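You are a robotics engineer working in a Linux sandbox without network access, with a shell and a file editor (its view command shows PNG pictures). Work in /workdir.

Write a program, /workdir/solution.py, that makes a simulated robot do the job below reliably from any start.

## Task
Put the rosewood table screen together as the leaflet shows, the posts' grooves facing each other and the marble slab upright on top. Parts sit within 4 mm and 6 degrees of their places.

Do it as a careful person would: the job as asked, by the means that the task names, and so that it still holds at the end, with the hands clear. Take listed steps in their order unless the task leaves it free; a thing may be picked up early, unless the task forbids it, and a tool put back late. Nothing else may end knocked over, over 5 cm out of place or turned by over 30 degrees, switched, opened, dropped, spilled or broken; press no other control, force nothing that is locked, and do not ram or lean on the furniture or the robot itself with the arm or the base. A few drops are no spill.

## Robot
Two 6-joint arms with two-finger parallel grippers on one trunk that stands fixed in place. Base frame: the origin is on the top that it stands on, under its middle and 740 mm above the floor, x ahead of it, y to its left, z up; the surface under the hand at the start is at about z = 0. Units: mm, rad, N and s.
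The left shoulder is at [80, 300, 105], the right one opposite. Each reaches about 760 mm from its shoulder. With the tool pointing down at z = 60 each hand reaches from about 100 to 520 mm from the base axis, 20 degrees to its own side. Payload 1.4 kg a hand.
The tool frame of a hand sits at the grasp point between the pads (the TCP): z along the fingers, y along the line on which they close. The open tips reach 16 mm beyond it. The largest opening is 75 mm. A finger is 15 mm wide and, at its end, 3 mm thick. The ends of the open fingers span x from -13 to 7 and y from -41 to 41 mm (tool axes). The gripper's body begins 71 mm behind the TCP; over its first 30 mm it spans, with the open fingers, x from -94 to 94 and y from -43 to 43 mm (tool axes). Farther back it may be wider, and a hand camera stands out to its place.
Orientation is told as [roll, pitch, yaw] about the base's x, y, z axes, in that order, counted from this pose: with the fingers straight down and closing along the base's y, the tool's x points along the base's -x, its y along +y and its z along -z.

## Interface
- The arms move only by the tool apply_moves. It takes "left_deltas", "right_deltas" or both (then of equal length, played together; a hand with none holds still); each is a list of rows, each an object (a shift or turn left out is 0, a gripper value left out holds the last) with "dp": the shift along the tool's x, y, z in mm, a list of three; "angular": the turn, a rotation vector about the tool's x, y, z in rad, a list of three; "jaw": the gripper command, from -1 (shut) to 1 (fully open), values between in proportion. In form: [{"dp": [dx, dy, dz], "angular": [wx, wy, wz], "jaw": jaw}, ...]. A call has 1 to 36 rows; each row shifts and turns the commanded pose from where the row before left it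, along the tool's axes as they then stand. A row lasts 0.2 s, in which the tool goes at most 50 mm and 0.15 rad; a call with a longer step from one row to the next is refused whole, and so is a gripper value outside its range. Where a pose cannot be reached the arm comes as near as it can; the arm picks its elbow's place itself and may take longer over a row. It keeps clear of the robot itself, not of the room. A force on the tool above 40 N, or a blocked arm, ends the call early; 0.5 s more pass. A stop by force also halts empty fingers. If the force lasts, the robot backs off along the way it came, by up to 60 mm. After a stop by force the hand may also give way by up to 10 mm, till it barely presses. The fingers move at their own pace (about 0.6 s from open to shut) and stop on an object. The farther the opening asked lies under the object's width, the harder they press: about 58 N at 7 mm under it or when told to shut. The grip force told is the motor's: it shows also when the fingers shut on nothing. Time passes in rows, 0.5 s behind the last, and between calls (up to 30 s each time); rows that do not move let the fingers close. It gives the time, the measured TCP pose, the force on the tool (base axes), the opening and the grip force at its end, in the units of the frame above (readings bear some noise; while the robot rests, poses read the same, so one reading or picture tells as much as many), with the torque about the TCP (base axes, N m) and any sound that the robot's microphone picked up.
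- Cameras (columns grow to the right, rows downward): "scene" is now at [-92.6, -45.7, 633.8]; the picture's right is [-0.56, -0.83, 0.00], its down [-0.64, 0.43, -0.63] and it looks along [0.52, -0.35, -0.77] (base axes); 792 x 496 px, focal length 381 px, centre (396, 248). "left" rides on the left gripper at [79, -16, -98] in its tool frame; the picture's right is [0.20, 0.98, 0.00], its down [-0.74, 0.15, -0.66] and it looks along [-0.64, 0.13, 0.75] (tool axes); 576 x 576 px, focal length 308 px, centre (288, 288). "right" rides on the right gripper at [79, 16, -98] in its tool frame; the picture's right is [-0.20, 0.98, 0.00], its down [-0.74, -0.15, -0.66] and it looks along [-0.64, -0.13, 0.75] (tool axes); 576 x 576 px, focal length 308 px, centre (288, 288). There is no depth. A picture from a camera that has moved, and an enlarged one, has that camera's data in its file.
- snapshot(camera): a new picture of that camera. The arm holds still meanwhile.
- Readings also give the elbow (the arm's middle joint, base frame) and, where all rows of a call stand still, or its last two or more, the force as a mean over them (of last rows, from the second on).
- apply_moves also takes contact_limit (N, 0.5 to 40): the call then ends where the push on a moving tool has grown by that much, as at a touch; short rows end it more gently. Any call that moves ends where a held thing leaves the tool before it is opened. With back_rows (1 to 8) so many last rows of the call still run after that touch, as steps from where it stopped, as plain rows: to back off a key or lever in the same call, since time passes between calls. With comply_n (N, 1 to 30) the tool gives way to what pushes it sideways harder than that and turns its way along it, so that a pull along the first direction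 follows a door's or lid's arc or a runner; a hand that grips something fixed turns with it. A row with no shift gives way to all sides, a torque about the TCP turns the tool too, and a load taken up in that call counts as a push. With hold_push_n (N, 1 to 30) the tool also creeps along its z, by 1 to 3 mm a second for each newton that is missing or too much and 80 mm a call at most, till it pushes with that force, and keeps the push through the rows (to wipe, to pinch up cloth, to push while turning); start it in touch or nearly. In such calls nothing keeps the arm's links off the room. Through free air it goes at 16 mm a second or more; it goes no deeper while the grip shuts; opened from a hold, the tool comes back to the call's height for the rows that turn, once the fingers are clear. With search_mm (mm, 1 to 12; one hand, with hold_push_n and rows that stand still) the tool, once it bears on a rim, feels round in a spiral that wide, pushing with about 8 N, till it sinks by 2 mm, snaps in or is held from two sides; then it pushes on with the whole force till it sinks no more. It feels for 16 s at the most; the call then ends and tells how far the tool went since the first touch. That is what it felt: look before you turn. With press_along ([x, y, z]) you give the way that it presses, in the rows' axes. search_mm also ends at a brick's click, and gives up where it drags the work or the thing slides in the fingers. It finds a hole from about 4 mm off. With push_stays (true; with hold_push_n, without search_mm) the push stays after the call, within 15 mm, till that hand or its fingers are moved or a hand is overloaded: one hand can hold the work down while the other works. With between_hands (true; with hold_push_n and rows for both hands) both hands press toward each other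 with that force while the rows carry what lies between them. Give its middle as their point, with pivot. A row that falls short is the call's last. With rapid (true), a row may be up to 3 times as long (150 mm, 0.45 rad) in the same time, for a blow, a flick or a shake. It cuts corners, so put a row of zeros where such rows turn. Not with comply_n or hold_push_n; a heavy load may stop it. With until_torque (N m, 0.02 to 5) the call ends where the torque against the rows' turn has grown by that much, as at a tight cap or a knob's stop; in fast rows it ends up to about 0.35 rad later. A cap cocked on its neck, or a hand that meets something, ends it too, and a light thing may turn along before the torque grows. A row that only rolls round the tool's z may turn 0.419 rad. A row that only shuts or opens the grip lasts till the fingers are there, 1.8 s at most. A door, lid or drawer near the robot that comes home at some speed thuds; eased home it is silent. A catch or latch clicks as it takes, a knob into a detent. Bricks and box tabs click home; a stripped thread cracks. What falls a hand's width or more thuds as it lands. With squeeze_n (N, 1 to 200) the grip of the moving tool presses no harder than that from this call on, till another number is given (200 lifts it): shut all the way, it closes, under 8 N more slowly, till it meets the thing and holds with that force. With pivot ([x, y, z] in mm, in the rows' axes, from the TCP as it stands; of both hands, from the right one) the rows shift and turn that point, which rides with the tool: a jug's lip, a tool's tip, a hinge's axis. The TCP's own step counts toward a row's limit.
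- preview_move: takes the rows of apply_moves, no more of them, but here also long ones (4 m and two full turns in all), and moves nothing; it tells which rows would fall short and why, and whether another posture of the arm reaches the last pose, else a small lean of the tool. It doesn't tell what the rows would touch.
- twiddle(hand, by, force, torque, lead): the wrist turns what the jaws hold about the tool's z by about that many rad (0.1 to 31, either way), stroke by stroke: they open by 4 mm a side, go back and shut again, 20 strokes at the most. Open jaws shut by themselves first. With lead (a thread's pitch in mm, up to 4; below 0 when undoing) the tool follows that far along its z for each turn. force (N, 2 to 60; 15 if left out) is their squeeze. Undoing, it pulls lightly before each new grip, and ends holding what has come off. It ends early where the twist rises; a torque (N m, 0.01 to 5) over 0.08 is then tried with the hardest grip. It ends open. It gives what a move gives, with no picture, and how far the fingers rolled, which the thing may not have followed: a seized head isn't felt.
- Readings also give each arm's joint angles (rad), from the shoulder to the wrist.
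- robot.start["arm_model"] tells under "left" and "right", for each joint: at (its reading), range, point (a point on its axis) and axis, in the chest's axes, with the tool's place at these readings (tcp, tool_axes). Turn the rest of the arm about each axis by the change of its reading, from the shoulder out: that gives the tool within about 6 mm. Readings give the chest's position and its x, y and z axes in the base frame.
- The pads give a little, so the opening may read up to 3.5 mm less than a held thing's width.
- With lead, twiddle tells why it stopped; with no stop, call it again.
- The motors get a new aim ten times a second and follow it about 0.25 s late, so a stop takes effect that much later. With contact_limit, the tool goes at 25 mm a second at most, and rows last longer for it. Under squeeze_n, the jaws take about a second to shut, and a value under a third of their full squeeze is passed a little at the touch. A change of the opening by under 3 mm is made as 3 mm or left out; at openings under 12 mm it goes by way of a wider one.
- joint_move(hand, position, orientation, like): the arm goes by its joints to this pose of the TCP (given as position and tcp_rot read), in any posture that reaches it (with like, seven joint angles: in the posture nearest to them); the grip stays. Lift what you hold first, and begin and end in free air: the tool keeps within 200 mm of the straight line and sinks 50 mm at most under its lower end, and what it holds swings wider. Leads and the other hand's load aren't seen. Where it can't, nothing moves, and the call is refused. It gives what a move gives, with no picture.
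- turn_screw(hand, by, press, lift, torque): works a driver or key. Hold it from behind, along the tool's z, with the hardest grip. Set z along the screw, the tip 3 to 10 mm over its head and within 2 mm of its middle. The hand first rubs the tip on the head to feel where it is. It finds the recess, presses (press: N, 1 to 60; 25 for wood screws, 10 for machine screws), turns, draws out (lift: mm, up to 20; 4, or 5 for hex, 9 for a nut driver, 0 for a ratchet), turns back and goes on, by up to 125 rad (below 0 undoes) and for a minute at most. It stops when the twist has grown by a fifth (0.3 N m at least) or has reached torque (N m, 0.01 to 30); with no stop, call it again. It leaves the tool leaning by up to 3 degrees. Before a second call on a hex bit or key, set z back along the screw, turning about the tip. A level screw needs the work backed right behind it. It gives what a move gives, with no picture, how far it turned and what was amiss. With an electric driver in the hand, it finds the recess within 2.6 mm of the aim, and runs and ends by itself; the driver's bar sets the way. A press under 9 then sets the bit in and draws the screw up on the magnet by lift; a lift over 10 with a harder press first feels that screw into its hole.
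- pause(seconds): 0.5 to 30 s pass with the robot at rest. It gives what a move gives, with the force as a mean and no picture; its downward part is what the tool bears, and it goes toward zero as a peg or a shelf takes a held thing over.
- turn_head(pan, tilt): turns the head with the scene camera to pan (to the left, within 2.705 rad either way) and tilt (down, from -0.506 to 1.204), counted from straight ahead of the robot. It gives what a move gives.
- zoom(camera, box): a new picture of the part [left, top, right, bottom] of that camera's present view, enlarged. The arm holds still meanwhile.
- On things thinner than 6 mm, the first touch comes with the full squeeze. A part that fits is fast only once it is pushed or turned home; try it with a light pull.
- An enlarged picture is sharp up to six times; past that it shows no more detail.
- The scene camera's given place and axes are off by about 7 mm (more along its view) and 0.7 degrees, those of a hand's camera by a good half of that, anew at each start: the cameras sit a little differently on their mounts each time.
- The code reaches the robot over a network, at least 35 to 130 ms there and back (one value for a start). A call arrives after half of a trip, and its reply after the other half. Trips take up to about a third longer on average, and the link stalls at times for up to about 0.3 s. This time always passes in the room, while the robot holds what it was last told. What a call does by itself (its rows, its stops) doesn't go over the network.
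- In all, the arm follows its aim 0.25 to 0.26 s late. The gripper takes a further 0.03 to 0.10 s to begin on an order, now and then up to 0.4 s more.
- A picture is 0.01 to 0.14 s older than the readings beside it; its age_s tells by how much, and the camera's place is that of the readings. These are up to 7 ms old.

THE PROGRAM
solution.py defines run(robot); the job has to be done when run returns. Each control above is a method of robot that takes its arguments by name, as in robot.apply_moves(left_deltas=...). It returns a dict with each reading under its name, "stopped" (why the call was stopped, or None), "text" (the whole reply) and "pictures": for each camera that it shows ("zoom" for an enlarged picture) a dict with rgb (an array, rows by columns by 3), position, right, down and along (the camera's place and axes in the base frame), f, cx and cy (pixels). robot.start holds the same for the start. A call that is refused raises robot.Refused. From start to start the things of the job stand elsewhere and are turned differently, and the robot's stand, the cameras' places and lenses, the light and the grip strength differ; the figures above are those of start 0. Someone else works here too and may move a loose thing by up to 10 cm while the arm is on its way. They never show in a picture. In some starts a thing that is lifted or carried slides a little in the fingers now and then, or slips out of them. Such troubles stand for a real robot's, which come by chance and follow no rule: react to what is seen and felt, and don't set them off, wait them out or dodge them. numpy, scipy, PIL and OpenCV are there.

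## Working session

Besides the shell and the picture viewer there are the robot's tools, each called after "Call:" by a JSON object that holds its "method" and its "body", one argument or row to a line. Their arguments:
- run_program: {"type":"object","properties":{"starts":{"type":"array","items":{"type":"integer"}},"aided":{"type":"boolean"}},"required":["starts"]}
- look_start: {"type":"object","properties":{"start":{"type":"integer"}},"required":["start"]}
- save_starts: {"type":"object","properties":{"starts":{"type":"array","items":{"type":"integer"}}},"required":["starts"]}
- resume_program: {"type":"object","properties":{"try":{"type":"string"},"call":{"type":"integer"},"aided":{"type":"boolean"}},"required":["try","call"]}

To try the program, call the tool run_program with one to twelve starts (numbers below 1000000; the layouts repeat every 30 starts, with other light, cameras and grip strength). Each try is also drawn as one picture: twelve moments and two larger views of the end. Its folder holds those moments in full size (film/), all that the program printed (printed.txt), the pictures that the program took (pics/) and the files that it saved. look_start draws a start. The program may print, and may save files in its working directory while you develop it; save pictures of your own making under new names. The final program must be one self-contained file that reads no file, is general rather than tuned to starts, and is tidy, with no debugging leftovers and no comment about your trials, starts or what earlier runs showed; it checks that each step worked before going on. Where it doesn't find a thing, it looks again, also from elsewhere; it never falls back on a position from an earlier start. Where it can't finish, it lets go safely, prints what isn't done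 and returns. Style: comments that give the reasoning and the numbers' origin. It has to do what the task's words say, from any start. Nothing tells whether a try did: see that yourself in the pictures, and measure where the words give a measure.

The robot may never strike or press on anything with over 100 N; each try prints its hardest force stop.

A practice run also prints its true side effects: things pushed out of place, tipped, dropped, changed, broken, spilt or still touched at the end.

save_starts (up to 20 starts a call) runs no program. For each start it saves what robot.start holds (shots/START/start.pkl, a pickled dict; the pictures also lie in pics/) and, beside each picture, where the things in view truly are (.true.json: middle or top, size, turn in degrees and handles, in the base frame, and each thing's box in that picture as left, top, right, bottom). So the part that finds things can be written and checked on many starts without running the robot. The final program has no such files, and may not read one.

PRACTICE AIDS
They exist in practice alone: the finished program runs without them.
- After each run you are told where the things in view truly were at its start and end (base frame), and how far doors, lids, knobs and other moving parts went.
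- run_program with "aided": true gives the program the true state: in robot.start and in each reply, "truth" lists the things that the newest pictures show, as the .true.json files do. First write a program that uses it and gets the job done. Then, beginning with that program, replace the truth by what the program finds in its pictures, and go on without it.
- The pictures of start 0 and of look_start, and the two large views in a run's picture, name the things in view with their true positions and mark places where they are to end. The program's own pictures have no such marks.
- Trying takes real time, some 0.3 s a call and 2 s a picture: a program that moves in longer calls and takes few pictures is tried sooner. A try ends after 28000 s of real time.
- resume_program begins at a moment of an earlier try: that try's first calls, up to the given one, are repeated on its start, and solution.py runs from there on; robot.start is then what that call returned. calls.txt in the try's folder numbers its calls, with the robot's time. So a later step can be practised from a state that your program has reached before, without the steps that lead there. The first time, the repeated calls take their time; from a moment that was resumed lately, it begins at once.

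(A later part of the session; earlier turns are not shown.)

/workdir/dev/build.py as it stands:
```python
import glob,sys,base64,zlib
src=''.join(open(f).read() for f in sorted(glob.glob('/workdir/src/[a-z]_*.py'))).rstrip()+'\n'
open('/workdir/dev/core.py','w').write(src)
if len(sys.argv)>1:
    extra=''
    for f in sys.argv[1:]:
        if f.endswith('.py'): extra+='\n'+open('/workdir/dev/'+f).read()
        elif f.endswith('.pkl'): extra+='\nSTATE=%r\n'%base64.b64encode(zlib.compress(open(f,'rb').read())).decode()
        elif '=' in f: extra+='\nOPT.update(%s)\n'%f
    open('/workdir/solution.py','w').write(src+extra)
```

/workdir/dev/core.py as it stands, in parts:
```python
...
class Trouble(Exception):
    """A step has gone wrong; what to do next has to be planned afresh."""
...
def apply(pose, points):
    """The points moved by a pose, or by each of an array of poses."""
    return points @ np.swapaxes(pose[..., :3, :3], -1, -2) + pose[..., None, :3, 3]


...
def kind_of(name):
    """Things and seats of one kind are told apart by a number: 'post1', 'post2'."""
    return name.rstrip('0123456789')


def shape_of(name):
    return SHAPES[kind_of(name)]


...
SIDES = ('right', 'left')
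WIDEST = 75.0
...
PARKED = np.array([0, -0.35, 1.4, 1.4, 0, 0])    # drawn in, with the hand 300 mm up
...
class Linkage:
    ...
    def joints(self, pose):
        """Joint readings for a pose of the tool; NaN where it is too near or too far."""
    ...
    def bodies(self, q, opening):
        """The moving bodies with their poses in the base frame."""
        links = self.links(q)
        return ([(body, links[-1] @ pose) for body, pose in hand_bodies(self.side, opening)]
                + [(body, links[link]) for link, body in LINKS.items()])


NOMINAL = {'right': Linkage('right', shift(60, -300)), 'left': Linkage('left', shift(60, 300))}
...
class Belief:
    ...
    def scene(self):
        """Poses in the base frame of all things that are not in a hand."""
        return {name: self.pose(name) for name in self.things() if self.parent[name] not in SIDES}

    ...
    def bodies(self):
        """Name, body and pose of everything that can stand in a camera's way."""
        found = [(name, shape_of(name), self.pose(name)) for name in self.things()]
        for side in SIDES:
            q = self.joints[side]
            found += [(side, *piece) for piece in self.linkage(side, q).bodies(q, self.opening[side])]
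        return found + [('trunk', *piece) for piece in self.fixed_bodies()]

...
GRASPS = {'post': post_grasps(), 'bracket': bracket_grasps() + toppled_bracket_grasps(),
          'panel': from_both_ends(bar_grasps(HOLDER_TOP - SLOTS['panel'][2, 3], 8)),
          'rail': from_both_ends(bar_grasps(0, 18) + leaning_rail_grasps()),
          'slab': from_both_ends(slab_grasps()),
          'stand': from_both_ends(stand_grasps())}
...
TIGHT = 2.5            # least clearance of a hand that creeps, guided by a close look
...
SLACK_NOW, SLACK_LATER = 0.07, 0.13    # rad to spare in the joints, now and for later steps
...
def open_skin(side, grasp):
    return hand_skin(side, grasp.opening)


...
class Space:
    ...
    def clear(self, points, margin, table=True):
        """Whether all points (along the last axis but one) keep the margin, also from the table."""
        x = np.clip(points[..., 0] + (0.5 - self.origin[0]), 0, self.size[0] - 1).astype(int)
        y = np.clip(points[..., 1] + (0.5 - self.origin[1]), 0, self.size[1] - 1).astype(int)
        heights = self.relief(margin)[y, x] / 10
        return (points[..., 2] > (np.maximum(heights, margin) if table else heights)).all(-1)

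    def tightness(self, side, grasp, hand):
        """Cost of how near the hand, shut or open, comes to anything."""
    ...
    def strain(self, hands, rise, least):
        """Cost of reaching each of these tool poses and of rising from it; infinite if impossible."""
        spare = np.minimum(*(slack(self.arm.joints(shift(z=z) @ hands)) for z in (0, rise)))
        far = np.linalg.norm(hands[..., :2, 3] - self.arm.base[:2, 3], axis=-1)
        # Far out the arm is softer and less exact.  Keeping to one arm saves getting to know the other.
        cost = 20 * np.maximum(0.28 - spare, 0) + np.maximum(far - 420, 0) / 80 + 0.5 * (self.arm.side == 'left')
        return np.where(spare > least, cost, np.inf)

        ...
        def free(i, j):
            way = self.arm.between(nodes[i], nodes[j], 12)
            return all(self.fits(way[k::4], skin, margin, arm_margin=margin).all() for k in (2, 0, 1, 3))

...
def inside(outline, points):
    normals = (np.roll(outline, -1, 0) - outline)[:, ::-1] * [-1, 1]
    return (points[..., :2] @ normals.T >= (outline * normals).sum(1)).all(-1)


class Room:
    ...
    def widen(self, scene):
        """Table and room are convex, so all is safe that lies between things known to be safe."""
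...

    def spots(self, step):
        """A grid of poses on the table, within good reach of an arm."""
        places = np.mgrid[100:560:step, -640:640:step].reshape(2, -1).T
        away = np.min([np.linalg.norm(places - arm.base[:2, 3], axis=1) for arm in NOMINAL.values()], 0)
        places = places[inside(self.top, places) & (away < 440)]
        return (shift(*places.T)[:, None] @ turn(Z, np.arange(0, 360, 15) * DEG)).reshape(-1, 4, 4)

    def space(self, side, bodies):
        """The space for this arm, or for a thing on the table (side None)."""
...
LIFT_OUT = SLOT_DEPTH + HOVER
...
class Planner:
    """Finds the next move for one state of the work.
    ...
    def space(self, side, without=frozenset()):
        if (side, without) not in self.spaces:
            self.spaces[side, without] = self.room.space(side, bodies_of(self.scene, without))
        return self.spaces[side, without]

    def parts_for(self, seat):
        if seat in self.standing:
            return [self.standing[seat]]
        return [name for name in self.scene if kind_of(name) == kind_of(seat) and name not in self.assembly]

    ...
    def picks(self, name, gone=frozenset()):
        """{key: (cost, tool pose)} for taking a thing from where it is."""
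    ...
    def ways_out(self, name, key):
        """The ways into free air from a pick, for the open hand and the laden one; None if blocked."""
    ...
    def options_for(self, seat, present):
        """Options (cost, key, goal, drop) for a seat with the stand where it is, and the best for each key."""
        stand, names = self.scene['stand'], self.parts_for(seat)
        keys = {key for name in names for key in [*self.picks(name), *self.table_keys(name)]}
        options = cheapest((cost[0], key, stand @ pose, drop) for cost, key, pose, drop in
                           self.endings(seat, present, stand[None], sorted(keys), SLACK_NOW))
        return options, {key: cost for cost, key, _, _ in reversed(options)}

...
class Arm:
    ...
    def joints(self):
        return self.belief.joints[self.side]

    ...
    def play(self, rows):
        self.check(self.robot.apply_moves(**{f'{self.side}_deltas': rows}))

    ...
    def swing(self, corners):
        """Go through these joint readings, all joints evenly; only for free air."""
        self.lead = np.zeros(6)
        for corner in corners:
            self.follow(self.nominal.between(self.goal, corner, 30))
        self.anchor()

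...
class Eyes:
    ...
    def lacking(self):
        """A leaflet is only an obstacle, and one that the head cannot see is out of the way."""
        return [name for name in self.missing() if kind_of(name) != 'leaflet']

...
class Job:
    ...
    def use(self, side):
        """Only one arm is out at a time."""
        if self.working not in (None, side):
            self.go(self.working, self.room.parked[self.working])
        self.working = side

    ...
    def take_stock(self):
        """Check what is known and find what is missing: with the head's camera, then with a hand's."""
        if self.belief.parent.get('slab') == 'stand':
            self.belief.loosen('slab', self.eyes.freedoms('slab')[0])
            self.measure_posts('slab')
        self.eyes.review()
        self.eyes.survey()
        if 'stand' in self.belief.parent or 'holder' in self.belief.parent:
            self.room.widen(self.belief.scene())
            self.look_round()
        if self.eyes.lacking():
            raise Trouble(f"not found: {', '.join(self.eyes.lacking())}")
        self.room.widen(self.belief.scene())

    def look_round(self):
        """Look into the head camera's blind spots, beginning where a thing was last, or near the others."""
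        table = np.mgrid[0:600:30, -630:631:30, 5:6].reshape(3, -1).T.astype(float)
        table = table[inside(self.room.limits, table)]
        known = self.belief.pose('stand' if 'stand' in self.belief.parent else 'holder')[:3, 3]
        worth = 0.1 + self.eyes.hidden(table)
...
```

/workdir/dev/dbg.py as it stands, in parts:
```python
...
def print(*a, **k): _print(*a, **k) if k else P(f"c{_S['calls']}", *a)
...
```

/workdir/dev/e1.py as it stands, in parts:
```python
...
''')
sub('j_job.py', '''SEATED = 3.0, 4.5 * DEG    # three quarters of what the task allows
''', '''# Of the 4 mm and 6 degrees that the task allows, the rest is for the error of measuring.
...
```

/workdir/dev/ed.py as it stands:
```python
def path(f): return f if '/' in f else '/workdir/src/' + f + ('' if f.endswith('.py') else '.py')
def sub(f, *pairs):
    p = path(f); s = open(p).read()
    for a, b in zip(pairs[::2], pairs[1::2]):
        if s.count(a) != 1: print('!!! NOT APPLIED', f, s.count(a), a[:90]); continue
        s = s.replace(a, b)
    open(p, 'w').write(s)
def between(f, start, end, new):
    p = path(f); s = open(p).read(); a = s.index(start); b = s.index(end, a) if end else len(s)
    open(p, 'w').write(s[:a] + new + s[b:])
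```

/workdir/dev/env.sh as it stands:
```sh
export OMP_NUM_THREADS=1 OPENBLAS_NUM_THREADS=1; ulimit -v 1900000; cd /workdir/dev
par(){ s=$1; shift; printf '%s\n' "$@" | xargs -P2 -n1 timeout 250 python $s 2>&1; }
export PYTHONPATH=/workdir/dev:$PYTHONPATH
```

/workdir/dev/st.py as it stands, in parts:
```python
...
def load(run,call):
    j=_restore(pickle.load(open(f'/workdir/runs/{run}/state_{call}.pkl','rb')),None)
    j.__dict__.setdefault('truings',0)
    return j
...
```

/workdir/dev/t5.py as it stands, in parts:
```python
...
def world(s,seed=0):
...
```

```bash
cd /workdir/dev; cat t5.py t6.py dbg.py; cat ../src/b_parts.py
```

```text
import time,sys
from core import *
import k0,pickle;from lay import *
def world(s,seed=0):
    r=pickle.load(open(f'/workdir/shots/{s}/start.pkl','rb'));P=poses(s)
    if 'post2' not in P: P['post2']=shift(280,-430,0)@turn(Z,1.5)@RESTS['post'][0]
    if 'leaflet1' not in P:
        c=P['stand'][:2,3];P['leaflet1']=shift({19:385,7:500,16:480,12:450,22:440}.get(s,470),c[1])@turn(Z,-np.pi/2)
    q={h:NOMINAL[h].joints(k0.read(r,h)) for h in SIDES};parked={h:np.r_[q[h][0],PARKED[1:]] for h in SIDES}
    reach=np.vstack([apply(T,b.corners) for h in SIDES for qq in (q[h],parked[h]) for b,T in NOMINAL[h].bodies(qq,75)])
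    room=Room(Belief(),parked,reach);room.widen(P)
    return P,room
def desc(m):
    g=m.grasp.pose;h=m.goal@g;return f"{m.name}:{m.side[0]}"+(f">({m.goal[0,3]:.0f},{m.goal[1,3]:.0f},{np.degrees(np.arctan2(m.goal[1,0],m.goal[0,0])):.0f})" if not m.seat else '')+f"t{np.degrees(np.arccos(min(1,-h[2,2]))):.0f}"+(f"d{m.drop}" if m.drop else '')
def play(s,stop=99):
    P,room=world(s);standing={};filled=set();out=[];t=time.time();n=0
    for it in range(22):
        if len(filled)==9: break
        pl=Planner(room,P,standing,filled,[])
        if it==stop: return pl
        m=pl.next_move(n<4)
        if m is None: out.append(f'STUCK{it}');break
        out.append(desc(m))
        if m.name=='stand': P=pl.moved('stand',m.goal).scene;n+=1
        else:
            P={**P,m.name:m.goal}
            if m.seat:
                standing[m.seat]=m.name;L=inverse(P['stand'])@m.goal
                if min(gap(L,SEATS[m.seat]@y)[1] for y in SYMMETRIES[kind_of(m.name)])<.1: filled.add(m.seat)
    import resource;print(s,'%.0fs %dMB'%(time.time()-t,resource.getrusage(0).ru_maxrss/1e3),len(out),' '.join(out).replace('bracket','b').replace('post','p').replace('stand','S'),flush=True)
    return pl
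if __name__=='__main__':
  for s in map(int,sys.argv[1:]): play(s)
import sys,t5
from core import *
np.set_printoptions(precision=1,suppress=True,linewidth=200)
s,n=map(int,sys.argv[1:3]); pl=t5.play(s,n)
print({k:(v@[*shape_of(k).centre,1])[:2].round().tolist() for k,v in pl.scene.items() if kind_of(k) in('post','rail','stand','holder')}, pl.next_seats)
G=Linkage.guarded
for guard in (1,0):
    Linkage.guarded=G if guard else lambda s,q:np.zeros(len(q),bool)
    p=Planner(pl.room,pl.scene,pl.standing,pl.filled,[])
    for name in p.parts_for(p.next_seats[0]):
        pk=p.picks(name); ok=[k for k in pk if p.ways_out(name,k)]
        print('guard',guard,name,'picks',len(pk),'with way',len(ok))
    m=p.next_move(True); print('  move',m and t5.desc(m), m and NOMINAL[m.side].joints(m.hand).round(2), m and m.hand[:3,3])
    if m and not guard:
        L=NOMINAL[m.side]
        for tag,h in (('pick',m.hand),('goal',m.goal@m.grasp.pose)):
            q=L.joints(h); lk=L.links(q); pts=apply(h,hand_skin(m.side,40)); u=apply(inverse(lk[1]),pts); b=pts-L.base[:3,3]
            k=np.where(u[:,2]<230,np.hypot(u[:,0],u[:,1]),999).argmin(); kk=b[:,0].argmin()
            print('   ',tag,'guarded',G(L,q[None]),'upper',np.hypot(*u[k,:2]).round(),u[k],'foot',b[kk], 'lowest in foot', b[(b[:,0]<56)&(abs(b[:,1])<117)][:,2].min(initial=999))

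# ======================= development appendix =======================
import pickle as _pk, time as _tm, traceback as _tb, base64 as _b64, zlib as _zl, sys as _sys
np.set_printoptions(precision=1, suppress=True, linewidth=220)
_LOG = open('log.txt', 'w'); _S = dict(calls=0, n=0, t0=_tm.time(), truth=None, t=0, pics=0)
OPT = dict(overlay=True, maxsteps=99)
def L(*a): print(f"[{_S['calls']}]", *a, file=_LOG, flush=True)
_print = print
def P(*a): _print(*a, flush=True); L('##', *a)
def print(*a, **k): _print(*a, **k) if k else P(f"c{_S['calls']}", *a)
def tw(T): return untwist(T) * [1, 1, 1, 1 / DEG, 1 / DEG, 1 / DEG]
class _Robot:
    def __init__(s, r): s.r = r; s.start = r.start; s.Refused = r.Refused
    def __getattr__(s, n):
        f = getattr(s.r, n)
        def g(**k):
            _S['calls'] += 1; r = f(**k); _S['t'] = r.get('t', _S['t'])
            if n in ('zoom', 'snapshot'): _S['pics'] += 1
            if r.get('truth'): _S['truth'] = r['truth']
            if 'short by' in r.get('text', ''): P('SHORT', _S['calls'], [l[:200] for l in r['text'].split('\n') if 'short by' in l][:1])
            if r.get('stopped'): L('## STOP', n, r['stopped'])
            _S['last'] = r if 'right_ft_force' in r else _S.get('last')
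            for key in r:
                if 'sound' in key and r[key]: P('SOUND', r[key])
            return r
        return g
def _overlay(view, members, pose, others, text, size=400):
    edges, _ = visible_edges(view, members, pose, others)
    px = view.project(apply(pose, edges.points)); im = (255 * (view.rgb / 255) ** 0.7).astype(np.uint8)
    if len(px): lo = px.min(0) - 25; hi = px.max(0) + 25; c = (lo + hi) / 2; h = max(hi - lo) / 2
    else: c = view.size / 2; h = max(view.size) / 2
    s = size / (2 * h); M = np.array([[s, 0, size / 2 - s * c[0]], [0, s, size / 2 - s * c[1]]])
    im = cv2.warpAffine(im, M, (size, size), flags=cv2.INTER_CUBIC)
    for p, w in zip(px, edges.weights):
        q = M @ [*p, 1]; cv2.circle(im, (int(round(q[0])), int(round(q[1]))), 0, (0, 255, 0) if w == 1 else (0, 255, 255), 1)
    cv2.putText(im, text, (3, 12), 0, 0.42, (255, 255, 0), 1)
    return im
_OV = []
def _wrap(cls, name):
    def deco(f):
        o = getattr(cls, name); setattr(cls, name, lambda s, *a, **k: f(o, s, *a, **k))
    return deco
@_wrap(Eyes, 'fit')
def _(o, s, view, name, *a, **k):
    f = o(s, view, name, *a, **k); _S.setdefault('fits', []).append((name, f, s.belief.relative(view.camera, name)[0], s.model(view, name))); return f
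def _report(view, res, taken=None):
    fits = _S.pop('fits', []); good = [x for x in fits if x[1]]
    if not good: return
    name, f, exp, (mem, oth) = max(good, key=lambda x: x[1].support if res == 'id' or str(res).startswith('risen') else 2 * (x[1] is taken) + (x is fits[0]))
    txt = f"{len(_OV)} c{_S['calls']} {view.camera[0]} {name} {res}{'-MOVED' if taken else ''} " + '/'.join(f'{x[1].support:.2f}' for x in good) + f' sh{f.shown:.2f}'
    L('  fit', txt, 'f', round(view.focal), tw(inverse(exp) @ f.pose))
    _OV.append(cv2.imencode('.jpg', _overlay(view, mem, f.pose, oth, txt)[..., ::-1], [1, 90])[1])
@_wrap(Eyes, 'recognise')
def _(o, s, view, name, *a, **k):
    _S.pop('fits', None); _S['taken'] = None; r = o(s, view, name, *a, **k); _report(view, r, _S['taken']); return r
_outdoes = outdoes
def outdoes(view, a, b):
    r = _outdoes(view, a, b)
    if r: _S['taken'] = a
    return r
_slide_of = slide_of
def slide_of(*a):
    r = _slide_of(*a)
    if r: L('## slab slid', r)
    return r
@_wrap(Job, 'progress')
def _(o, s):
    r = o(s)
    if s.belief.parent.get('slab') == 'stand' and _S.get('prog') != _S['calls']:
        _S['prog'] = _S['calls']; L('## offsets', *[f"{n}{(s.belief.local[n] @ [*shape_of(n).centre, 1] - SEATS[k] @ [*shape_of(n).centre, 1])[:3]}" for k, n in r[0].items() if kind_of(n) in ('post', 'slab')])
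    return r
@_wrap(Eyes, 'credit')
def _(o, s, view, name, fit):
    r = o(s, view, name, fit); L(f'    credit {name} support {fit.support:.2f} match {_S["match"]:.2f} size {fit.edges.weights.sum():.0f} -> {r:.0f}'); return r
_colour_match = colour_match
def colour_match(*a):
    _S['match'] = _colour_match(*a); return _S['match']
@_wrap(Eyes, 'view')
def _(o, s, *a, **k):
    _S['view'] = o(s, *a, **k); return _S['view']
@_wrap(Eyes, 'identify')
def _(o, s, *a, **k):
    _S.pop('fits', None); r = o(s, *a, **k); _report(_S['view'], 'id'); return r
_OBS = []
@_wrap(Belief, 'observe')
def _(o, s, observer, name, measured, information):
    if observer: _OBS.append(dict(call=_S['calls'], observer=observer, name=name, measured=measured, information=information, parent=s.parent[name], local=s.local[name], cam=s.local[observer],
                     head=s.local.get('head'), joints=dict(s.joints), lag=dict(s.lag), load=dict(s.load)))
    return o(s, observer, name, measured, information)
@_wrap(Arm, 'learn')
def _(o, s, goal, *a):
    L('    learn miss', s.miss(goal), 'lead', s.lead * 1000); return o(s, goal, *a)
@_wrap(Job, 'rub')
def _(o, s, arm, hand, point, hop, radius):
    m = arm.miss(hand, point); r = o(s, arm, hand, point, hop, radius); L('## rub', np.abs(radius).max().round(1), m, '->', arm.miss(hand, point)); _S['seq'][-1] += '*'; return r
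@_wrap(Arm, 'line')
def _(o, s, goals, *a, **k):
    r = o(s, goals, *a, **k); g = np.reshape(goals, (-1, 4, 4))[-1]
    L('   line to', g[:3, 3], 'miss', s.miss(g), 'F', np.array(_S['last'][s.side + '_ft_force']), 'w', round(s.opening(), 1)); return r
@_wrap(Arm, 'settle')
def _(o, s, goal, back, tol, point=(0, 0, 0)):
    r = o(s, goal, back, tol, point); L('   settled', s.miss(goal, point), 'rot', tw(inverse(s.pose()) @ goal)[3:], 'F', np.array(_S['last'][s.side + '_ft_force'])); return r
@_wrap(Arm, 'swing')
def _(o, s, q):
    r = o(s, q); q = q[-1]; L('   swing', s.side, q.round(2).tolist(), 'err mrad', (q - s.joints()) * 1000); return r
@_wrap(Arm, 'set_opening')
def _(o, s, w):
    r = o(s, w); L('   jaw', w, '->', s.opening()); return r
def _desc(m):
    h = m.goal @ m.grasp.pose
    return f"{m.name}:{m.side[0]} -> {m.seat or (m.goal[:2, 3].round().tolist(), round(np.degrees(np.arctan2(m.goal[1, 0], m.goal[0, 0]))))} tilt {np.degrees(np.arccos(min(1,-h[2, 2]))):.0f} drop {m.drop}"
@_wrap(Planner, 'next_move')
def _(o, s, *a, **k):
    t = _tm.time(); m = o(s, *a, **k)
    L(f"## c{_S['calls']} {_tm.time() - _S['t0']:.0f}s plan({_tm.time() - t:.0f}s)", m and _desc(m)); m and L('ways', m.ways); _S.setdefault('seq', []).append(m and m.name[0] + m.name[-1] + m.side[0] + ('' if m.seat else '>')); return m
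@_wrap(Job, 'take_stock')
def _(o, s):
    if s.troubles > OPT.get('maxtroubles', 4): raise SystemError('max troubles')
    L('## take stock'); return o(s)
@_wrap(Job, 'way_down')
def _(o, s, name, spot):
    r = o(s, name, spot)
    if spot.parent == 'stand' and kind_of(name) in BARS: L('   tops', *[(s.belief.local[p] @ [4, 0, 125, 1])[:2] for p in s.posts()])
    return r
@_wrap(Eyes, 'has_risen')
def _(o, s, cam, name):
    _S.pop('fits', None); r = o(s, cam, name); _report(_S['view'], f'risen{r}'); return r
@_wrap(Job, 'step')
def _(o, s):
    _S['n'] += 1
    if _S['n'] > OPT['maxsteps'] or s.troubles > OPT.get('maxtroubles', 4): raise SystemError('max steps')
    _save(s, f"state_{_S['calls']}.pkl")
    for n, T in s.belief.scene().items(): L('  at', n, (T @ [*shape_of(n).centre, 1])[:3], 'rel', tw(s.belief.local[n]))
    return o(s)
class _Pk(_pk.Pickler):
    def persistent_id(s, o):
        if isinstance(o, _Robot): return 'robot'
        if isinstance(o, np.ndarray) and o.ndim == 3 and o.size > 300000: return 'img'
        if isinstance(o, type) and o.__name__ in globals() and globals()[o.__name__] is o and o.__module__ == Job.__module__: return 'cls' + o.__name__
def _dump(o):
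    if isinstance(o, _Robot): return ('@robot',)
    if isinstance(o, Belief) and _S.get('inb'): return ('@belief',)
    if type(o).__name__ in ('Job', 'Belief', 'Arm', 'Eyes', 'View', 'Room'):
        return ('@obj', type(o).__name__, {k: [] if k == 'failed' else _dump(v) for k, v in vars(o).items() if k not in ('rgb', 'channels', 'robot', 'belief', 'arms', 'nominal')})
    if isinstance(o, dict): return {k: _dump(v) if k != 'failed' else [] for k, v in o.items()}
    return o
def _load(o):
    if isinstance(o, tuple) and o and isinstance(o[0], str) and o[0] == '@obj':
        x = object.__new__(globals()[o[1]]); x.__dict__.update({k: _load(v) for k, v in o[2].items()}); return x
    if isinstance(o, dict): return {k: _load(v) for k, v in o.items()}
    return o
def _save(job, path):
    try: _pk.dump(dict(job=_dump(job), belief=_dump(job.belief), arms=_dump(job.arms), calls=_S['calls']), open(path, 'wb'))
    except Exception as e: P('save failed', repr(e))
def _restore(d, robot, job=None):
    d = _load(d); j = d['job']
    if job is not None: job.__dict__.update(vars(j)); j = job
    j.belief = d['belief']; j.arms = d['arms']; _S['calls'] = d['calls']
    for x in (j.eyes, *j.arms.values()): x.robot = robot; x.belief = j.belief
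    j.eyes.arms = j.arms; j.robot = robot; j.room.belief = j.belief
    for k, a in j.arms.items():
        a.nominal = NOMINAL[k]
        if not hasattr(a, 'goal'): a.goal = a.nominal.joints(a.aim); a.heading = np.zeros(6); a.lead = np.zeros(6)
        if np.isscalar(j.belief.load[k]): j.belief.load[k] = NO_LOAD
    return j
STATE = None
_run = run
def run(robot):
    R = _Robot(robot)
    globals().update({k: v for k, v in OPT.items() if k.isupper()})
    if STATE:
        d = _pk.loads(_zl.decompress(_b64.b64decode(STATE)))
        Job.__init__ = lambda s, r: _restore(d, r, s) and None
        Job.wake = lambda s: None
        if not OPT.get('stock'):
            _w, _t = Job.withdraw, Job.take_stock
            def _once(s): Job.withdraw, Job.take_stock = _w, _t
            Job.withdraw = lambda s: None; Job.take_stock = _once
    try: _run(R)
    except Exception as e: P('EXC', repr(e)); L(_tb.format_exc()); isinstance(e, (Trouble, SystemError)) or print(''.join(_tb.format_tb(e.__traceback__)[-2:])[-400:])
    _pk.dump(_OV, open('ov.pkl', 'wb')); _pk.dump(_OBS, open('obs.pkl', 'wb'))
    P(*_S.get('seq', [])); P(f"end calls {_S['calls']} pics {_S['pics']} real {_tm.time() - _S['t0']:.0f}s sim {_S['t']:.0f}s")
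# ---------------------------------------------------------------------------------------------
# The kit.  All sizes were measured in enlarged pictures of the parts, to about 0.2 mm.
# ---------------------------------------------------------------------------------------------

FOOT_TOP = 27.6        # height of the stand's feet and beam
POST_X = 78.0          # centre mortises, from the middle of the stand
BRACKET_Y = 29.0       # outer mortises, from the middle of a foot
POST_LENGTH = 125.0    # above the shoulder
TENON_X = 73.5         # ends of panel, rail and slab, from their middle
GROOVE_X = 74.0        # floors of the grooves, from the middle of the stand
PANEL_HEIGHT = 38.4
RAIL_HEIGHT = 16.0
SLAB_HEIGHT = 165.0
HOLDER_TOP = 20.8
SLOT_DEPTH = 14.8
LEAFLET_TOP = (135.0, 265.0)    # its upper edge, behind and above the lower one


def stand_shape():
    """x along the beam, origin on the table."""
    width = (64.1, 92.0)
    end = prism([(47.8, 0), (63.3, 0), (63.3, 9), (60.9, 16.7), (47.8, 24)], X, width)
    foot = [box(width, (-47.8, 47.8), (3.9, FOOT_TOP))]
    foot += both([end, box(width, (34.5, 47.8), (0, 3.9))], Y)
    beam = box((-64.1, 64.1), (-8.8, 8.8), (14, FOOT_TOP))
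    mortises = [box((-6.25, 6.25), (-6.25, 6.25), (9, FOOT_TOP)) + [POST_X, 0, 0]]
    mortises += both([box((-4.25, 4.25), (-9.25, 9.25), (13, FOOT_TOP)) + [POST_X, BRACKET_Y, 0]], Y)
    return Shape(both(foot, X) + [beam], 'rosewood', holes=both(mortises, X))


def post_shape():
    """Upright, groove toward +x, origin at the shoulder above the square tenon."""
    length = (0, POST_LENGTH)
    return Shape([box((-9, 4), (-10, 10), length), *both([box((4, 9), (4.5, 10), length)], Y),
                  chamfered(6, 6, (-18, 0), below=(1.5, 2))], 'rosewood')


def bracket_shape():
    """Upright, straight edge toward +x, origin at the shoulder above the tenon."""
    carved = [(-16.5, 0), (-17.5, 7), (-13.5, 14.5), (-5.8, 20.5), (-5.5, 31), (-2, 40), (6, 45),
              (7, 55), (11.5, 62), (17.9, 62.7)]
    slices = [prism([low, high, (18, high[1]), (18, low[1])], Y, (-4, 4))
              for low, high in zip(carved, carved[1:])]
    return Shape(slices + [chamfered(9, 4, (-14, 0), below=(1.3, 2))], 'boxwood')


def panel_shape():
    """x along it, origin under its middle (as for the rail and the slab)."""
    return Shape([chamfered(TENON_X, 4, (0, PANEL_HEIGHT), (1.3, 2.5), (1.3, 2.5))], 'boxwood')


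def rail_shape():
    section = [(y * side, z) for side in (-1, 1) for y, z in ((7.8, 0), (9, 1.2), (9, 14.8), (7.8, 16))]
    return Shape([prism(section, X, (-68.2, 68.2)),
                  chamfered(TENON_X, 4, (0, RAIL_HEIGHT), (1.3, 2), (1.3, 2))], 'rosewood', rounded=[0])


def slab_shape():
    return Shape([box((-67.8, 67.8), (-7, 7), (0, SLAB_HEIGHT)),
                  chamfered(TENON_X, 4, (0, 70), below=(1.3, 2.5))], 'rosewood')


def holder_shape():
    """x from the brackets toward the slab, origin on the table under the panel."""
    return Shape([box((-71.7, 64.6), (-86, 86), (0, HOLDER_TOP))], 'boxwood')


def leaflet_shape():
    """An easel, y away from the reader, origin under the middle of its front edge."""
    ridge = [np.multiply(LEAFLET_TOP, k / 6) for k in range(7)] + [(193, 0)]
    slices = [np.unique(prism([a, b, (b[0], 0), (a[0], 0)], X, (-210, 210)), axis=0)
              for a, b in zip(ridge, ridge[1:])]
    return Shape(slices, 'paper', step=8.0)


SHAPES = {'stand': stand_shape(), 'post': post_shape(), 'bracket': bracket_shape(),
          'panel': panel_shape(), 'rail': rail_shape(), 'slab': slab_shape(),
          'holder': holder_shape(), 'leaflet': leaflet_shape()}


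def kind_of(name):
    """Things and seats of one kind are told apart by a number: 'post1', 'post2'."""
    return name.rstrip('0123456789')


def shape_of(name):
    return SHAPES[kind_of(name)]


# How things rest on the table, with the middle of their footprint over the origin.
# The first is how a thing is delivered or set down; the others, lying along x, come only of a fall.
RESTS = {'post': [shift(53.5, 0, 9 + roll % 2) @ turn(Y, -90 * DEG) @ turn(Z, roll * 90 * DEG) for roll in range(4)],
         'bracket': [shift(z=14), *(shift(24, 0, 4) @ turn(Y, -90 * DEG) @ turn(Z, np.array([90, -90]) * DEG))],
         **{kind: [np.eye(4)] for kind in ('stand', 'rail', 'holder', 'leaflet')}}

# Where the parts stand in the holder as it is delivered.
SLOTS = {**{f'bracket{n + 1}': shift(-48, y, HOLDER_TOP) for n, y in enumerate((-60, -20, 20, 60))},
         'panel': shift(0, 0, 6) @ turn(Z, 90 * DEG), 'slab': shift(46.4, 0, 6) @ turn(Z, 90 * DEG)}

# Where they belong on the stand: grooves and straight edges face inward.
SEATS = {'post1': shift(POST_X, 0, FOOT_TOP) @ turn(Z, np.pi), 'post2': shift(-POST_X, 0, FOOT_TOP),
         **{f'bracket{n + 1}': shift(x * POST_X, y * BRACKET_Y, FOOT_TOP) @ turn(Z, -y * 90 * DEG)
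            for n, (x, y) in enumerate(((1, 1), (-1, 1), (1, -1), (-1, -1)))},
         'panel': shift(z=FOOT_TOP), 'rail': shift(z=FOOT_TOP + PANEL_HEIGHT),
         'slab': shift(z=FOOT_TOP + PANEL_HEIGHT + RAIL_HEIGHT)}
BARS = ('panel', 'rail', 'slab')    # these slide down the posts' grooves
ORDER = ('post', 'bracket', *BARS)

# How far a part travels from the mouth of its mortise or grooves down to its seat.
TRAVEL = {'post': 18.0, 'bracket': 14.0, 'panel': POST_LENGTH, 'rail': POST_LENGTH - PANEL_HEIGHT,
          'slab': POST_LENGTH - PANEL_HEIGHT - RAIL_HEIGHT}

# In N, from how far the arm sags under them.
WEIGHTS = {'stand': 2.5, 'post': 0.4, 'bracket': 0.1, 'panel': 0.4, 'rail': 0.4, 'slab': 3.0}

# Turns that leave a part as it was.
HALF_TURN = turn(Z, np.pi)
BOTH_WAYS = np.array([np.eye(4), HALF_TURN])
SYMMETRIES = {'post': BOTH_WAYS[:1], 'bracket': BOTH_WAYS[:1], 'panel': BOTH_WAYS, 'rail': BOTH_WAYS, 'slab': BOTH_WAYS}
```

```bash
cd /workdir/dev; . ./env.sh; python build.py; cat > t7.py <<'EOF'
import sys,t5,pickle
from core import *
np.set_printoptions(precision=1,suppress=True,linewidth=200)
s,n=map(int,sys.argv[1:3]); pl=t5.play(s,n)
pickle.dump((pl.scene,pl.standing,pl.filled),open(f'/tmp/pl_{s}_{n}.pkl','wb'))
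print({k:((v@[*shape_of(k).centre,1])[:2].round().tolist(), round(np.degrees(np.arctan2(v[1,0],v[0,0])))) for k,v in pl.scene.items() if kind_of(k) in('slab','stand','holder','leaflet')}, pl.next_seats, pl.room.parked)
seat=pl.next_seats[0]
for name in pl.parts_for(seat):
    pk=pl.picks(name); print(name,'picks',[(k,round(v[0],1),bool(pl.ways_out(name,k))) for k,v in pk.items()])
o,w=pl.options_for(seat,list(pl.standing)); print('options',[(round(c,1),k) for c,k,_,_ in o])
EOF
(python t7.py 3 12 & python t7.py 10 16; wait); cat ../src/c_body.py
```

```text
{'stand': ([240.0, -40.0], -90), 'holder': ([256.0, 184.0], -28), 'slab': ([300.0, 160.0], 62), 'leaflet1': ([543.0, -117.0], -84)} ['slab'] {'right': array([ 0. , -0.3,  1.4,  1.4,  0. ,  0. ]), 'left': array([-0. , -0.3,  1.4,  1.4,  0. ,  0. ])}
slab picks []
options []
{'stand': ([260.0, 0.0], -90), 'holder': ([319.0, 265.0], 9), 'slab': ([369.0, 273.0], 99), 'leaflet1': ([545.0, 31.0], -82)} ['slab'] {'right': array([ 0. , -0.3,  1.4,  1.4,  0. ,  0. ]), 'left': array([-0. , -0.3,  1.4,  1.4,  0. ,  0. ])}
slab picks []
options []
# ---------------------------------------------------------------------------------------------
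# The robot's body.  Link lengths and joint ranges are those of robot.start["arm_model"]; the
# angles here are counted as yaw, shoulder, elbow, wrist pitch, wrist side and roll.
# ---------------------------------------------------------------------------------------------

SIDES = ('right', 'left')
WIDEST = 75.0
JOINT_LOW = np.array([-2.58, -1.536, 0.035, -1.536, -1.536, -2.059])
JOINT_HIGH = np.array([2.58, 2.059, 3.054, 1.536, 1.536, 2.059])
JOINT_AXES = (Z, Y, Y, Y, X, Z)
SHOULDER, UPPER_ARM, FOREARM, WRIST_DROP = (20.0, 105.0), 264.0, (245.0, 60.0), 74.0
WRIST_TO_TCP = np.array([44.0, 0, 166.25])
PARKED = np.array([0, -0.35, 1.4, 1.4, 0, 0])    # drawn in, with the hand 300 mm up
FINGERS_DOWN = turn(Y, np.pi)    # the tool's orientation at roll, pitch and yaw 0


class Linkage:
    """An arm's kinematics, given where its base stands and what its joint readings are off by.

    Joint readings `q` and poses may also be arrays of them.
    """

    def __init__(self, side, base, offsets=0.0):
        self.side, self.base, self.offsets = side, base, offsets

    def links(self, q):
        """Poses of turret, upper arm, forearm, the three wrist links and the tool."""
        q = q + self.offsets
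        turret = self.base @ turn(Z, q[..., 0])
        upper = turret @ shift(SHOULDER[0], 0, SHOULDER[1]) @ turn(Y, q[..., 1])
        fore = upper @ shift(z=UPPER_ARM) @ turn(Y, q[..., 2] - np.pi / 2)
        pitch = fore @ shift(FOREARM[0], 0, FOREARM[1]) @ turn(Y, q[..., 3] - np.pi / 2)
        sway = pitch @ shift(z=-WRIST_DROP) @ turn(X, q[..., 4])
        roll = sway @ turn(Z, q[..., 5])
        return turret, upper, fore, pitch, sway, roll, roll @ FINGERS_DOWN @ shift(*WRIST_TO_TCP)

    def tool(self, q):
        return self.links(q)[-1]

    def joints(self, pose):
        """Joint readings for a pose of the tool; NaN where it is too near or too far."""
        pose = inverse(self.base) @ pose
        rotation = pose[..., :3, :3]
        x, y, z = np.moveaxis(pose[..., :3, 3] - rotation @ WRIST_TO_TCP, -1, 0)
        yaw = np.arctan2(y, x)
        cos, sin = np.cos(yaw)[..., None], np.sin(yaw)[..., None]
        outward = cos * rotation[..., 0, :] + sin * rotation[..., 1, :]
        sideways = cos * rotation[..., 1, :] - sin * rotation[..., 0, :]
        sway = np.arcsin(np.clip(sideways[..., 2], -1, 1))
        pitch = np.arctan2(-outward[..., 2], -rotation[..., 2, 2])
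        roll = np.arctan2(-sideways[..., 0], sideways[..., 1])
        out = np.hypot(x, y) - SHOULDER[0] + WRIST_DROP * np.sin(pitch)
        up = z - SHOULDER[1] + WRIST_DROP * np.cos(pitch)
        fore, span = np.hypot(*FOREARM), np.hypot(out, up)
        # Nearly stretched, or with the wrist close to the turret's axis, the arm is hard to steer.
        span = np.where((span < 0.985 * (UPPER_ARM + fore)) & (np.hypot(x, y) > 110), span, np.nan)
        at_shoulder = np.clip((UPPER_ARM ** 2 + span ** 2 - fore ** 2) / (2 * UPPER_ARM * span), -1, 1)
        at_elbow = np.clip((UPPER_ARM ** 2 + fore ** 2 - span ** 2) / (2 * UPPER_ARM * fore), -1, 1)
        shoulder = np.arctan2(out, up) - np.arccos(at_shoulder)
        elbow = np.pi - np.arccos(at_elbow) + np.arctan2(FOREARM[1], FOREARM[0])
        return np.stack([yaw, shoulder, elbow, pitch + np.pi - shoulder - elbow, sway, roll], -1) - self.offsets

    def between(self, start, goal, step, angle=0.12):
        """Joints from start (left out) to goal, so close that the tool keeps to step and angle."""
        tools = self.tool(np.linspace(start, goal, 11))
        gaps = np.array([gap(a, b) for a, b in zip(tools, tools[1:])])
        return np.linspace(start, goal, int(10 * (gaps / [step, angle]).max()) + 2)[1:]

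    def guarded(self, q, margin):
        """For each row of q, whether the hand comes within the margin of where the robot holds it back.

        The robot keeps it off its own body, going by the readings.  The sizes are fitted to some
        300 poses at which preview_move begins to refuse, and are good to about 5 mm.
        """
        nominal = NOMINAL[self.side]
        near = (q[:, 2] > 2.1) | (q[:, 0] * np.sign(nominal.base[1, 3]) < -1.0)    # folded, or turned inward
        links = nominal.links(q[near])
        hand = apply(links[-1], hand_skin(self.side, 40)[::7])
        x, y, z = np.moveaxis((hand - links[1][:, None, :3, 3]) @ links[1][:, :3, :3], 2, 0)
        gaps = [(np.hypot(x, z) - 42, np.abs(y) - 38), (np.hypot(x, y) - 38, np.abs(z - 115) - 115)]    # upper arm
        x, y, z = np.moveaxis(hand - nominal.base[:3, 3], 2, 0)
        gaps += [(np.maximum(x - 40, np.abs(y) - 100), z - 57), (np.hypot(x, y) - 45, z - 75)]    # turret
        x, y, z = np.moveaxis(hand, 2, 0)
        gaps += [(np.hypot(x, y) - 54, z - 52), (np.hypot(x, y) - 36, z - 100)]    # trunk
        near[near] = np.any([(np.maximum(*pair) < margin).any(1) for pair in gaps], 0)
        return near

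    def bodies(self, q, opening):
        """The moving bodies with their poses in the base frame."""
        links = self.links(q)
        return ([(body, links[-1] @ pose) for body, pose in hand_bodies(self.side, opening)]
                + [(body, links[link]) for link, body in LINKS.items()])


NOMINAL = {'right': Linkage('right', shift(60, -300)), 'left': Linkage('left', shift(60, 300))}


def slack(q):
    """Angle to the nearest end of a joint's range; negative where the pose is out of reach."""
    return np.nan_to_num(np.minimum(q - JOINT_LOW, JOINT_HIGH - q).min(-1), nan=-1.0)


def leaning(azimuth, tilt, roll=0):
    """Tool whose fingers point down and, by the tilt, toward the azimuth (all in degrees).

    With roll 0 the camera is on the side opposite the azimuth: the low side, if tilt > 0.
    """
    return turn(Z, azimuth * DEG) @ turn(Y, -tilt * DEG) @ FINGERS_DOWN @ turn(Z, roll * DEG)


def finger_body(sign):
    """A finger in the tool frame, shut; from sections (z, x of the sloping back edge, thickness)."""
    pieces = (((17, -13, 3), (-10, -40, 9), (-28, -58, 16)),
              ((-28, -58, 16), (-44, -80, 32), (-50, -95, 33), (-60, -95, 33)))
    return Body([np.vstack([box((back, 6), (0, sign * thick), [z]) for z, back, thick in sections])
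                 for sections in pieces], 5)


def camera_body(y):
    stalk = np.vstack([box([-20], (-4, 4), (-121, -111)), box([84], (y - 5, y + 5), (-109, -99))])
    return Body([stalk, rod((85, -105), 14.5, Y, (y - 12, y + 12))], 6)


# Outlines of the hand and the links, measured in pictures and rounded outward.
FINGERS = {sign: finger_body(sign) for sign in (1, -1)}
PALM = Body([box((-95, 6), (-43, 43), (-75, -55)), box((-95, -70), (-14, 14), (-100, -75)),
             rod((-44, 0), 32, Z, (-190, -75))], 8)
CAMERAS = {'right': camera_body(17.5), 'left': camera_body(-17.5)}
TURRET = Body([rod((0, 0), 50, Z, (0, 140)), box((-32, 42), (-102, 102), (0, 8))], 30)
TRUNK = Body([rod((-5, 0), 58, Z, (0, 40)), rod((-15, 0), 45, Z, (0, 300))], 30)
LINKS = {1: Body([rod((0, 0), 38, Z, (-30, 230)), rod((0, UPPER_ARM), 44, Y, (-48, 48))], 25),
         2: Body([np.vstack([box((-25, 40), (-45, 45), (0, 80)), box([110], (-40, 40), (30, 90))]),
                  rod((0, FOREARM[1]), 34, X, (110, 280))], 25),
         3: Body([box((-38, 38), (-40, 40), (-74, 36)), rod((0, -WRIST_DROP), 37, X, (-40, 88))], 20)}


def hand_bodies(side, opening):
    """The bodies of a hand with their poses in the tool frame."""
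    return ([(finger, shift(y=sign * opening / 2)) for sign, finger in FINGERS.items()]
            + [(PALM, np.eye(4)), (CAMERAS[side], np.eye(4))])


@functools.lru_cache(None)
def hand_skin(side, opening):
    return np.vstack([apply(pose, body.skin) for body, pose in hand_bodies(side, opening)])
```

```bash
cd /workdir/dev; . ./env.sh; cat > t8.py <<'EOF'
import sys,t5,pickle
from core import *
np.set_printoptions(precision=2,suppress=True,linewidth=200)
s,n=map(int,sys.argv[1:3]); P,room=t5.world(s)
sc,st,fi=pickle.load(open(f'/tmp/pl_{s}_{n}.pkl','rb'))
pl=Planner(room,sc,st,fi,[])
for side in SIDES:
  sp=pl.space(side,frozenset(['slab']))
  for k,g in enumerate(GRASPS['slab']):
    h=sc['slab']@g.pose; q=sp.arm.joints(h); stn=sp.strain(h[None],LIFT_OUT+12,SLACK_NOW)
    if np.isfinite(stn).any():
        skin=apply(h,open_skin(side,g)); bad=~sp.clear(skin[:,None],TIGHT,table=False)
        print(side,k,stn,sp.tightness(side,g,h),q,bad.sum(),skin[bad][:2])
EOF
python t8.py 3 12; python t8.py 10 16; diff src_bak10/g_plan.py ../src/g_plan.py | head -80; diff src_bak10/f_grasps.py ../src/f_grasps.py
```

```text
right 4 [2.66] inf [0.89 0.81 0.97 0.26 0.78 0.36] 655 [[354.44 268.2  159.93]
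 [351.48 267.73 159.93]]
right 5 [2.62] inf [ 0.86  0.74  1.3  -0.28  0.86  0.16] 424 [[355.37 262.34 163.41]
 [352.41 261.87 163.41]]
right 0 [1.23] inf [ 1.09  0.63  0.91  0.99 -0.01 -0.01] 215 [[287.63 203.04 212.78]
 [287.63 203.04 212.78]]
right 1 [1.21] inf [ 1.09  0.46  1.25  0.68 -0.01 -0.01] 93 [[271.63 207.03 241.52]
 [303.23 198.31 256.02]]
right 2 [1.2] inf [ 1.09  0.33  1.5   0.41 -0.01 -0.01] 16 [[266.74 199.96 259.16]
 [269.51 197.66 254.69]]
right 3 [1.18] inf [ 1.09  0.25  1.71  0.15 -0.01 -0.01] 27 [[229.03  38.52 124.3 ]
 [234.11  48.07 126.79]]
right 4 [0.95] inf [ 1.09  0.11  2.05 -0.26 -0.01 -0.  ] 22 [[229.28  38.99  99.77]
 [231.06  42.34 110.2 ]]
right 5 [0.9] inf [ 1.09  0.1   2.27 -0.68 -0.01 -0.  ] 77 [[219.94  36.33  84.89]
 [224.59  45.08  83.5 ]]
13c13,20
< def prisms_of(bodies):
---
> def grown(points, margin):
>     """Outline from above of the points, with a margin round it."""
>     angles = np.arange(16 if margin else 1) * np.pi / 8
>     points = points[:, None, :2] + margin * np.c_[np.cos(angles), np.sin(angles)]
>     return cv2.convexHull(points.reshape(-1, 2).astype(np.float32))[:, 0]
> 
> 
> def prisms_of(bodies, margin=0.0):
16c23
<     return [(cv2.convexHull(solid[:, :2].astype(np.float32))[:, 0], solid[:, 2].max()) for solid in solids]
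---
>     return [(grown(solid, margin), solid[:, 2].max() + margin) for solid in solids]
158,163d164
< def grown(points, margin):
<     """Outline from above of the points, with a margin round it."""
<     ring = margin * np.array([[np.cos(a), np.sin(a)] for a in np.arange(16) * np.pi / 8])
<     return cv2.convexHull((points[:, None, :2] + ring).reshape(-1, 2).astype(np.float32))[:, 0]
< 
< 
206,207c207,209
<         return Space(prisms_of(bodies + resting + self.belief.fixed_bodies()), self.terraces,
<                      side and self.belief.linkage(side))
---
>         # The robot holds an arm back when it comes within some 28 mm of the other.
>         prisms = prisms_of(bodies + self.belief.fixed_bodies()) + prisms_of(resting, 28.0)
>         return Space(prisms, self.terraces, side and self.belief.linkage(side))
267c269,270
<         self.room, self.scene, self.standing, self.filled, self.failed = room, scene, standing, filled, failed
---
>         self.room, self.standing, self.filled, self.failed = room, standing, filled, failed
>         self.scene = {**scene, **{standing[seat]: scene['stand'] @ SEATS[seat] for seat in filled}}
319c322
<     def rest_of(self, name):
---
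>     def rest_of(self, name, as_it_lies=False):
321c324
<         kind, pose = kind_of(name), self.scene[name]
---
>         kind = kind_of(name)
325c328,329
<         return shift(*-(pose @ [*shape_of(name).centre, 1])[:2]) @ pose if kind == 'post' else RESTS[kind][0]
---
>         rests = RESTS[kind][:None if as_it_lies or kind == 'post' else 1]
>         return max(rests, key=lambda rest: rest[2, :3] @ self.scene[name][2, :3])
327c331
<     def table_keys(self, name):
---
>     def table_keys(self, name, as_it_lies=False):
329c333
<         rest = self.rest_of(name)
---
>         rest = self.rest_of(name, as_it_lies)
412c416
<     def lay(self, name, poses, then, helps=bool):
---
>     def lay(self, name, poses, then, helps=bool, as_it_lies=False):
415c419
<         keys = set(self.table_keys(name))
---
>         keys = set(self.table_keys(name, as_it_lies))
425c429
<     def relay(self, name, worth, future, helps=bool):
---
>     def relay(self, name, worth, future, helps=bool, as_it_lies=False):
430c434
<         wanted = cheapest((worth.get(key, np.inf), key) for key in self.table_keys(name))[:12]
---
>         wanted = cheapest((worth.get(key, np.inf), key) for key in self.table_keys(name, as_it_lies))[:12]
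433c437
<         poses = self.room.spots(30) @ self.rest_of(name)
---
>         poses = self.room.spots(30) @ self.rest_of(name, as_it_lies)
437c441,443
<         return self.lay(name, poses, EXTRA_MOVE + then + far / 150, helps)
---
>         if kind_of(name) == 'bracket':    # should it topple, it has to be picked up from there
>             then += sum(1.5 * ~self.is_free(name, poses, margin) for margin in (55.0, 85.0))
63a64,72
> def toppled_bracket_grasps():
>     """By the edges, at the waist or the neck, where these are parallel; tilts over 60 only shift it."""
>     places = ((6.2, 23, 23.6), (12.2, 47, 11.8))    # x and z of the fingertips, and the width there
>     stances = ((51, 0), (55, 0), (59, 0), (44, 180), (48, 180), (52, 180), (68, 0), (90, 0), (90, 180), (110, 0))
>     return [grasp_at((x, side * -tip_height(-4, 90 - tilt), z + np.clip((tilt - 60) / 4, 0, 7)),
>                      side * 90, tilt, width, 3.0, roll)._replace(square=False)
>             for x, z, width in places for side in (1, -1) for tilt, roll in stances]
> 
> 
91c100
< GRASPS = {'post': post_grasps(), 'bracket': bracket_grasps(),
---
> GRASPS = {'post': post_grasps(), 'bracket': bracket_grasps() + toppled_bracket_grasps(),
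```

```bash
cd /workdir/dev; . ./env.sh; cat > /tmp/e4.py <<'EOF'
import sys; sys.path.insert(0,'/workdir/dev')
from ed import *
sub('g_plan.py','''    def spots(self, step):
''','''    def farther_out(self, side):
        """The resting posture, turned away from the other arm as far as the room is known to be free."""
        best, outward = self.parked[side], np.sign(NOMINAL[side].base[1, 3])
        for yaw in np.arange(best[0] * outward + 0.1, 0.85, 0.1):
            q = np.r_[yaw * outward, best[1:]]
            if not all(inside(self.limits, apply(pose, body.corners)).all()
                       for body, pose in NOMINAL[side].bodies(q, WIDEST)):
                break
            best = q
        return best

    def spots(self, step):
''')
sub('j_job.py','''            raise Trouble(f"not found: {', '.join(self.eyes.lacking())}")
        self.room.widen(self.belief.scene())
''','''            raise Trouble(f"not found: {', '.join(self.eyes.lacking())}")
        self.room.widen(self.belief.scene())
        self.use(None)
        for side, arm in self.arms.items():
            if (q := self.room.farther_out(side)) is not self.room.parked[side]:
                self.room.parked[side] = q
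                arm.swing([q])
''')
EOF
python /tmp/e4.py; python build.py; sed -i 's/room.widen(P)$/room.widen(P)\n    for h in SIDES: room.parked[h]=room.farther_out(h)/' t5.py; python - <<'EOF'
import t5
from core import *
for s in range(30):
    P,room=t5.world(s); print(s,[round(room.parked[h][0],2) for h in SIDES],end='; ')
q=PARKED; print(min(apply(p,b.corners)[:,2].min() for b,p in NOMINAL['left'].bodies(q,75)[:4]))
EOF
(python t5.py 3 16 & python t5.py 10 21; wait)
```

```text
0 [np.float64(-0.79), np.float64(0.29)]; 1 [np.float64(-0.79), np.float64(0.29)]; 2 [np.float64(-0.79), np.float64(0.29)]; 3 [np.float64(-0.29), np.float64(0.6)]; 4 [np.float64(-0.79), np.float64(0.29)]; 5 [np.float64(-0.79), np.float64(0.29)]; 6 [np.float64(-0.79), np.float64(0.29)]; 7 [np.float64(-1.08), np.float64(0.29)]; 8 [np.float64(-0.79), np.float64(0.29)]; 9 [np.float64(-0.79), np.float64(0.29)]; 10 [np.float64(-0.69), np.float64(0.29)]; 11 [np.float64(-0.39), np.float64(0.6)]; 12 [np.float64(-0.79), np.float64(0.29)]; 13 [np.float64(-0.79), np.float64(0.29)]; 14 [np.float64(-0.79), np.float64(0.29)]; 15 [np.float64(-0.79), np.float64(0.29)]; 16 [np.float64(-1.08), np.float64(0.29)]; 17 [np.float64(-0.79), np.float64(0.29)]; 18 [np.float64(-0.79), np.float64(0.29)]; 19 [np.float64(-1.03), np.float64(0.29)]; 20 [np.float64(-0.79), np.float64(0.29)]; 21 [np.float64(-0.79), np.float64(0.29)]; 22 [np.float64(-0.79), np.float64(0.29)]; 23 [np.float64(-0.79), np.float64(0.29)]; 24 [np.float64(-0.79), np.float64(0.29)]; 25 [np.float64(-0.79), np.float64(0.29)]; 26 [np.float64(-0.79), np.float64(0.29)]; 27 [np.float64(-0.19), np.float64(1.08)]; 28 [np.float64(-0.79), np.float64(0.29)]; 29 [np.float64(-0.79), np.float64(0.29)]; 296.9144712504271
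3 55s 497MB 13 S:r>(320,0,180)t0 p1:rt63 p2:rt63 p2:rt48 b1:lt55 b2:lt48 b3:l>(310,110,15)t24 b3:rt55 b4:l>(310,110,15)t24 b4:rt55 panel:lt30d16 rail:rt30 slab:rt70
10 65s 525MB 16 S:r>(300,-100,-165)t0 p1:r>(326,-228,105)t20 p1:rt55 p2:rt63 p2:rt48 b1:l>(220,20,0)t24 b1:rt55 b2:l>(220,20,0)t24 b2:rt55 b3:l>(190,50,-30)t18 b3:rt0 b4:l>(190,50,-30)t18 b4:lt55 panel:rt22d8 rail:rt22 slab:rt58
16 47s 547MB 12 S:r>(320,-180,165)t0 p2:rt63 p1:rt63 p1:rt48 b2:rt55 b3:rt55 b4:lt55 b1:r>(160,-40,150)t24 b1:rt0 panel:rt22d8 rail:rt30 slab:lt82
21 39s 668MB 15 S:r>(260,-180,180)t0 p2:rt55 p1:r>(152,-408,-135)t18 p1:rt55 p1:rt48 b1:lt55 b2:lt55 b3:l>(190,200,45)t24 b3:rt55 b4:l>(100,-70,-165)t24 b4:rt10 panel:rt22d8 S:l>(240,-160,-165)t44 rail:rt30 slab:rt58
```

```bash
cd /workdir/dev; . ./env.sh; python build.py dbg.py maxtroubles=4
```

```text
(no output)
```

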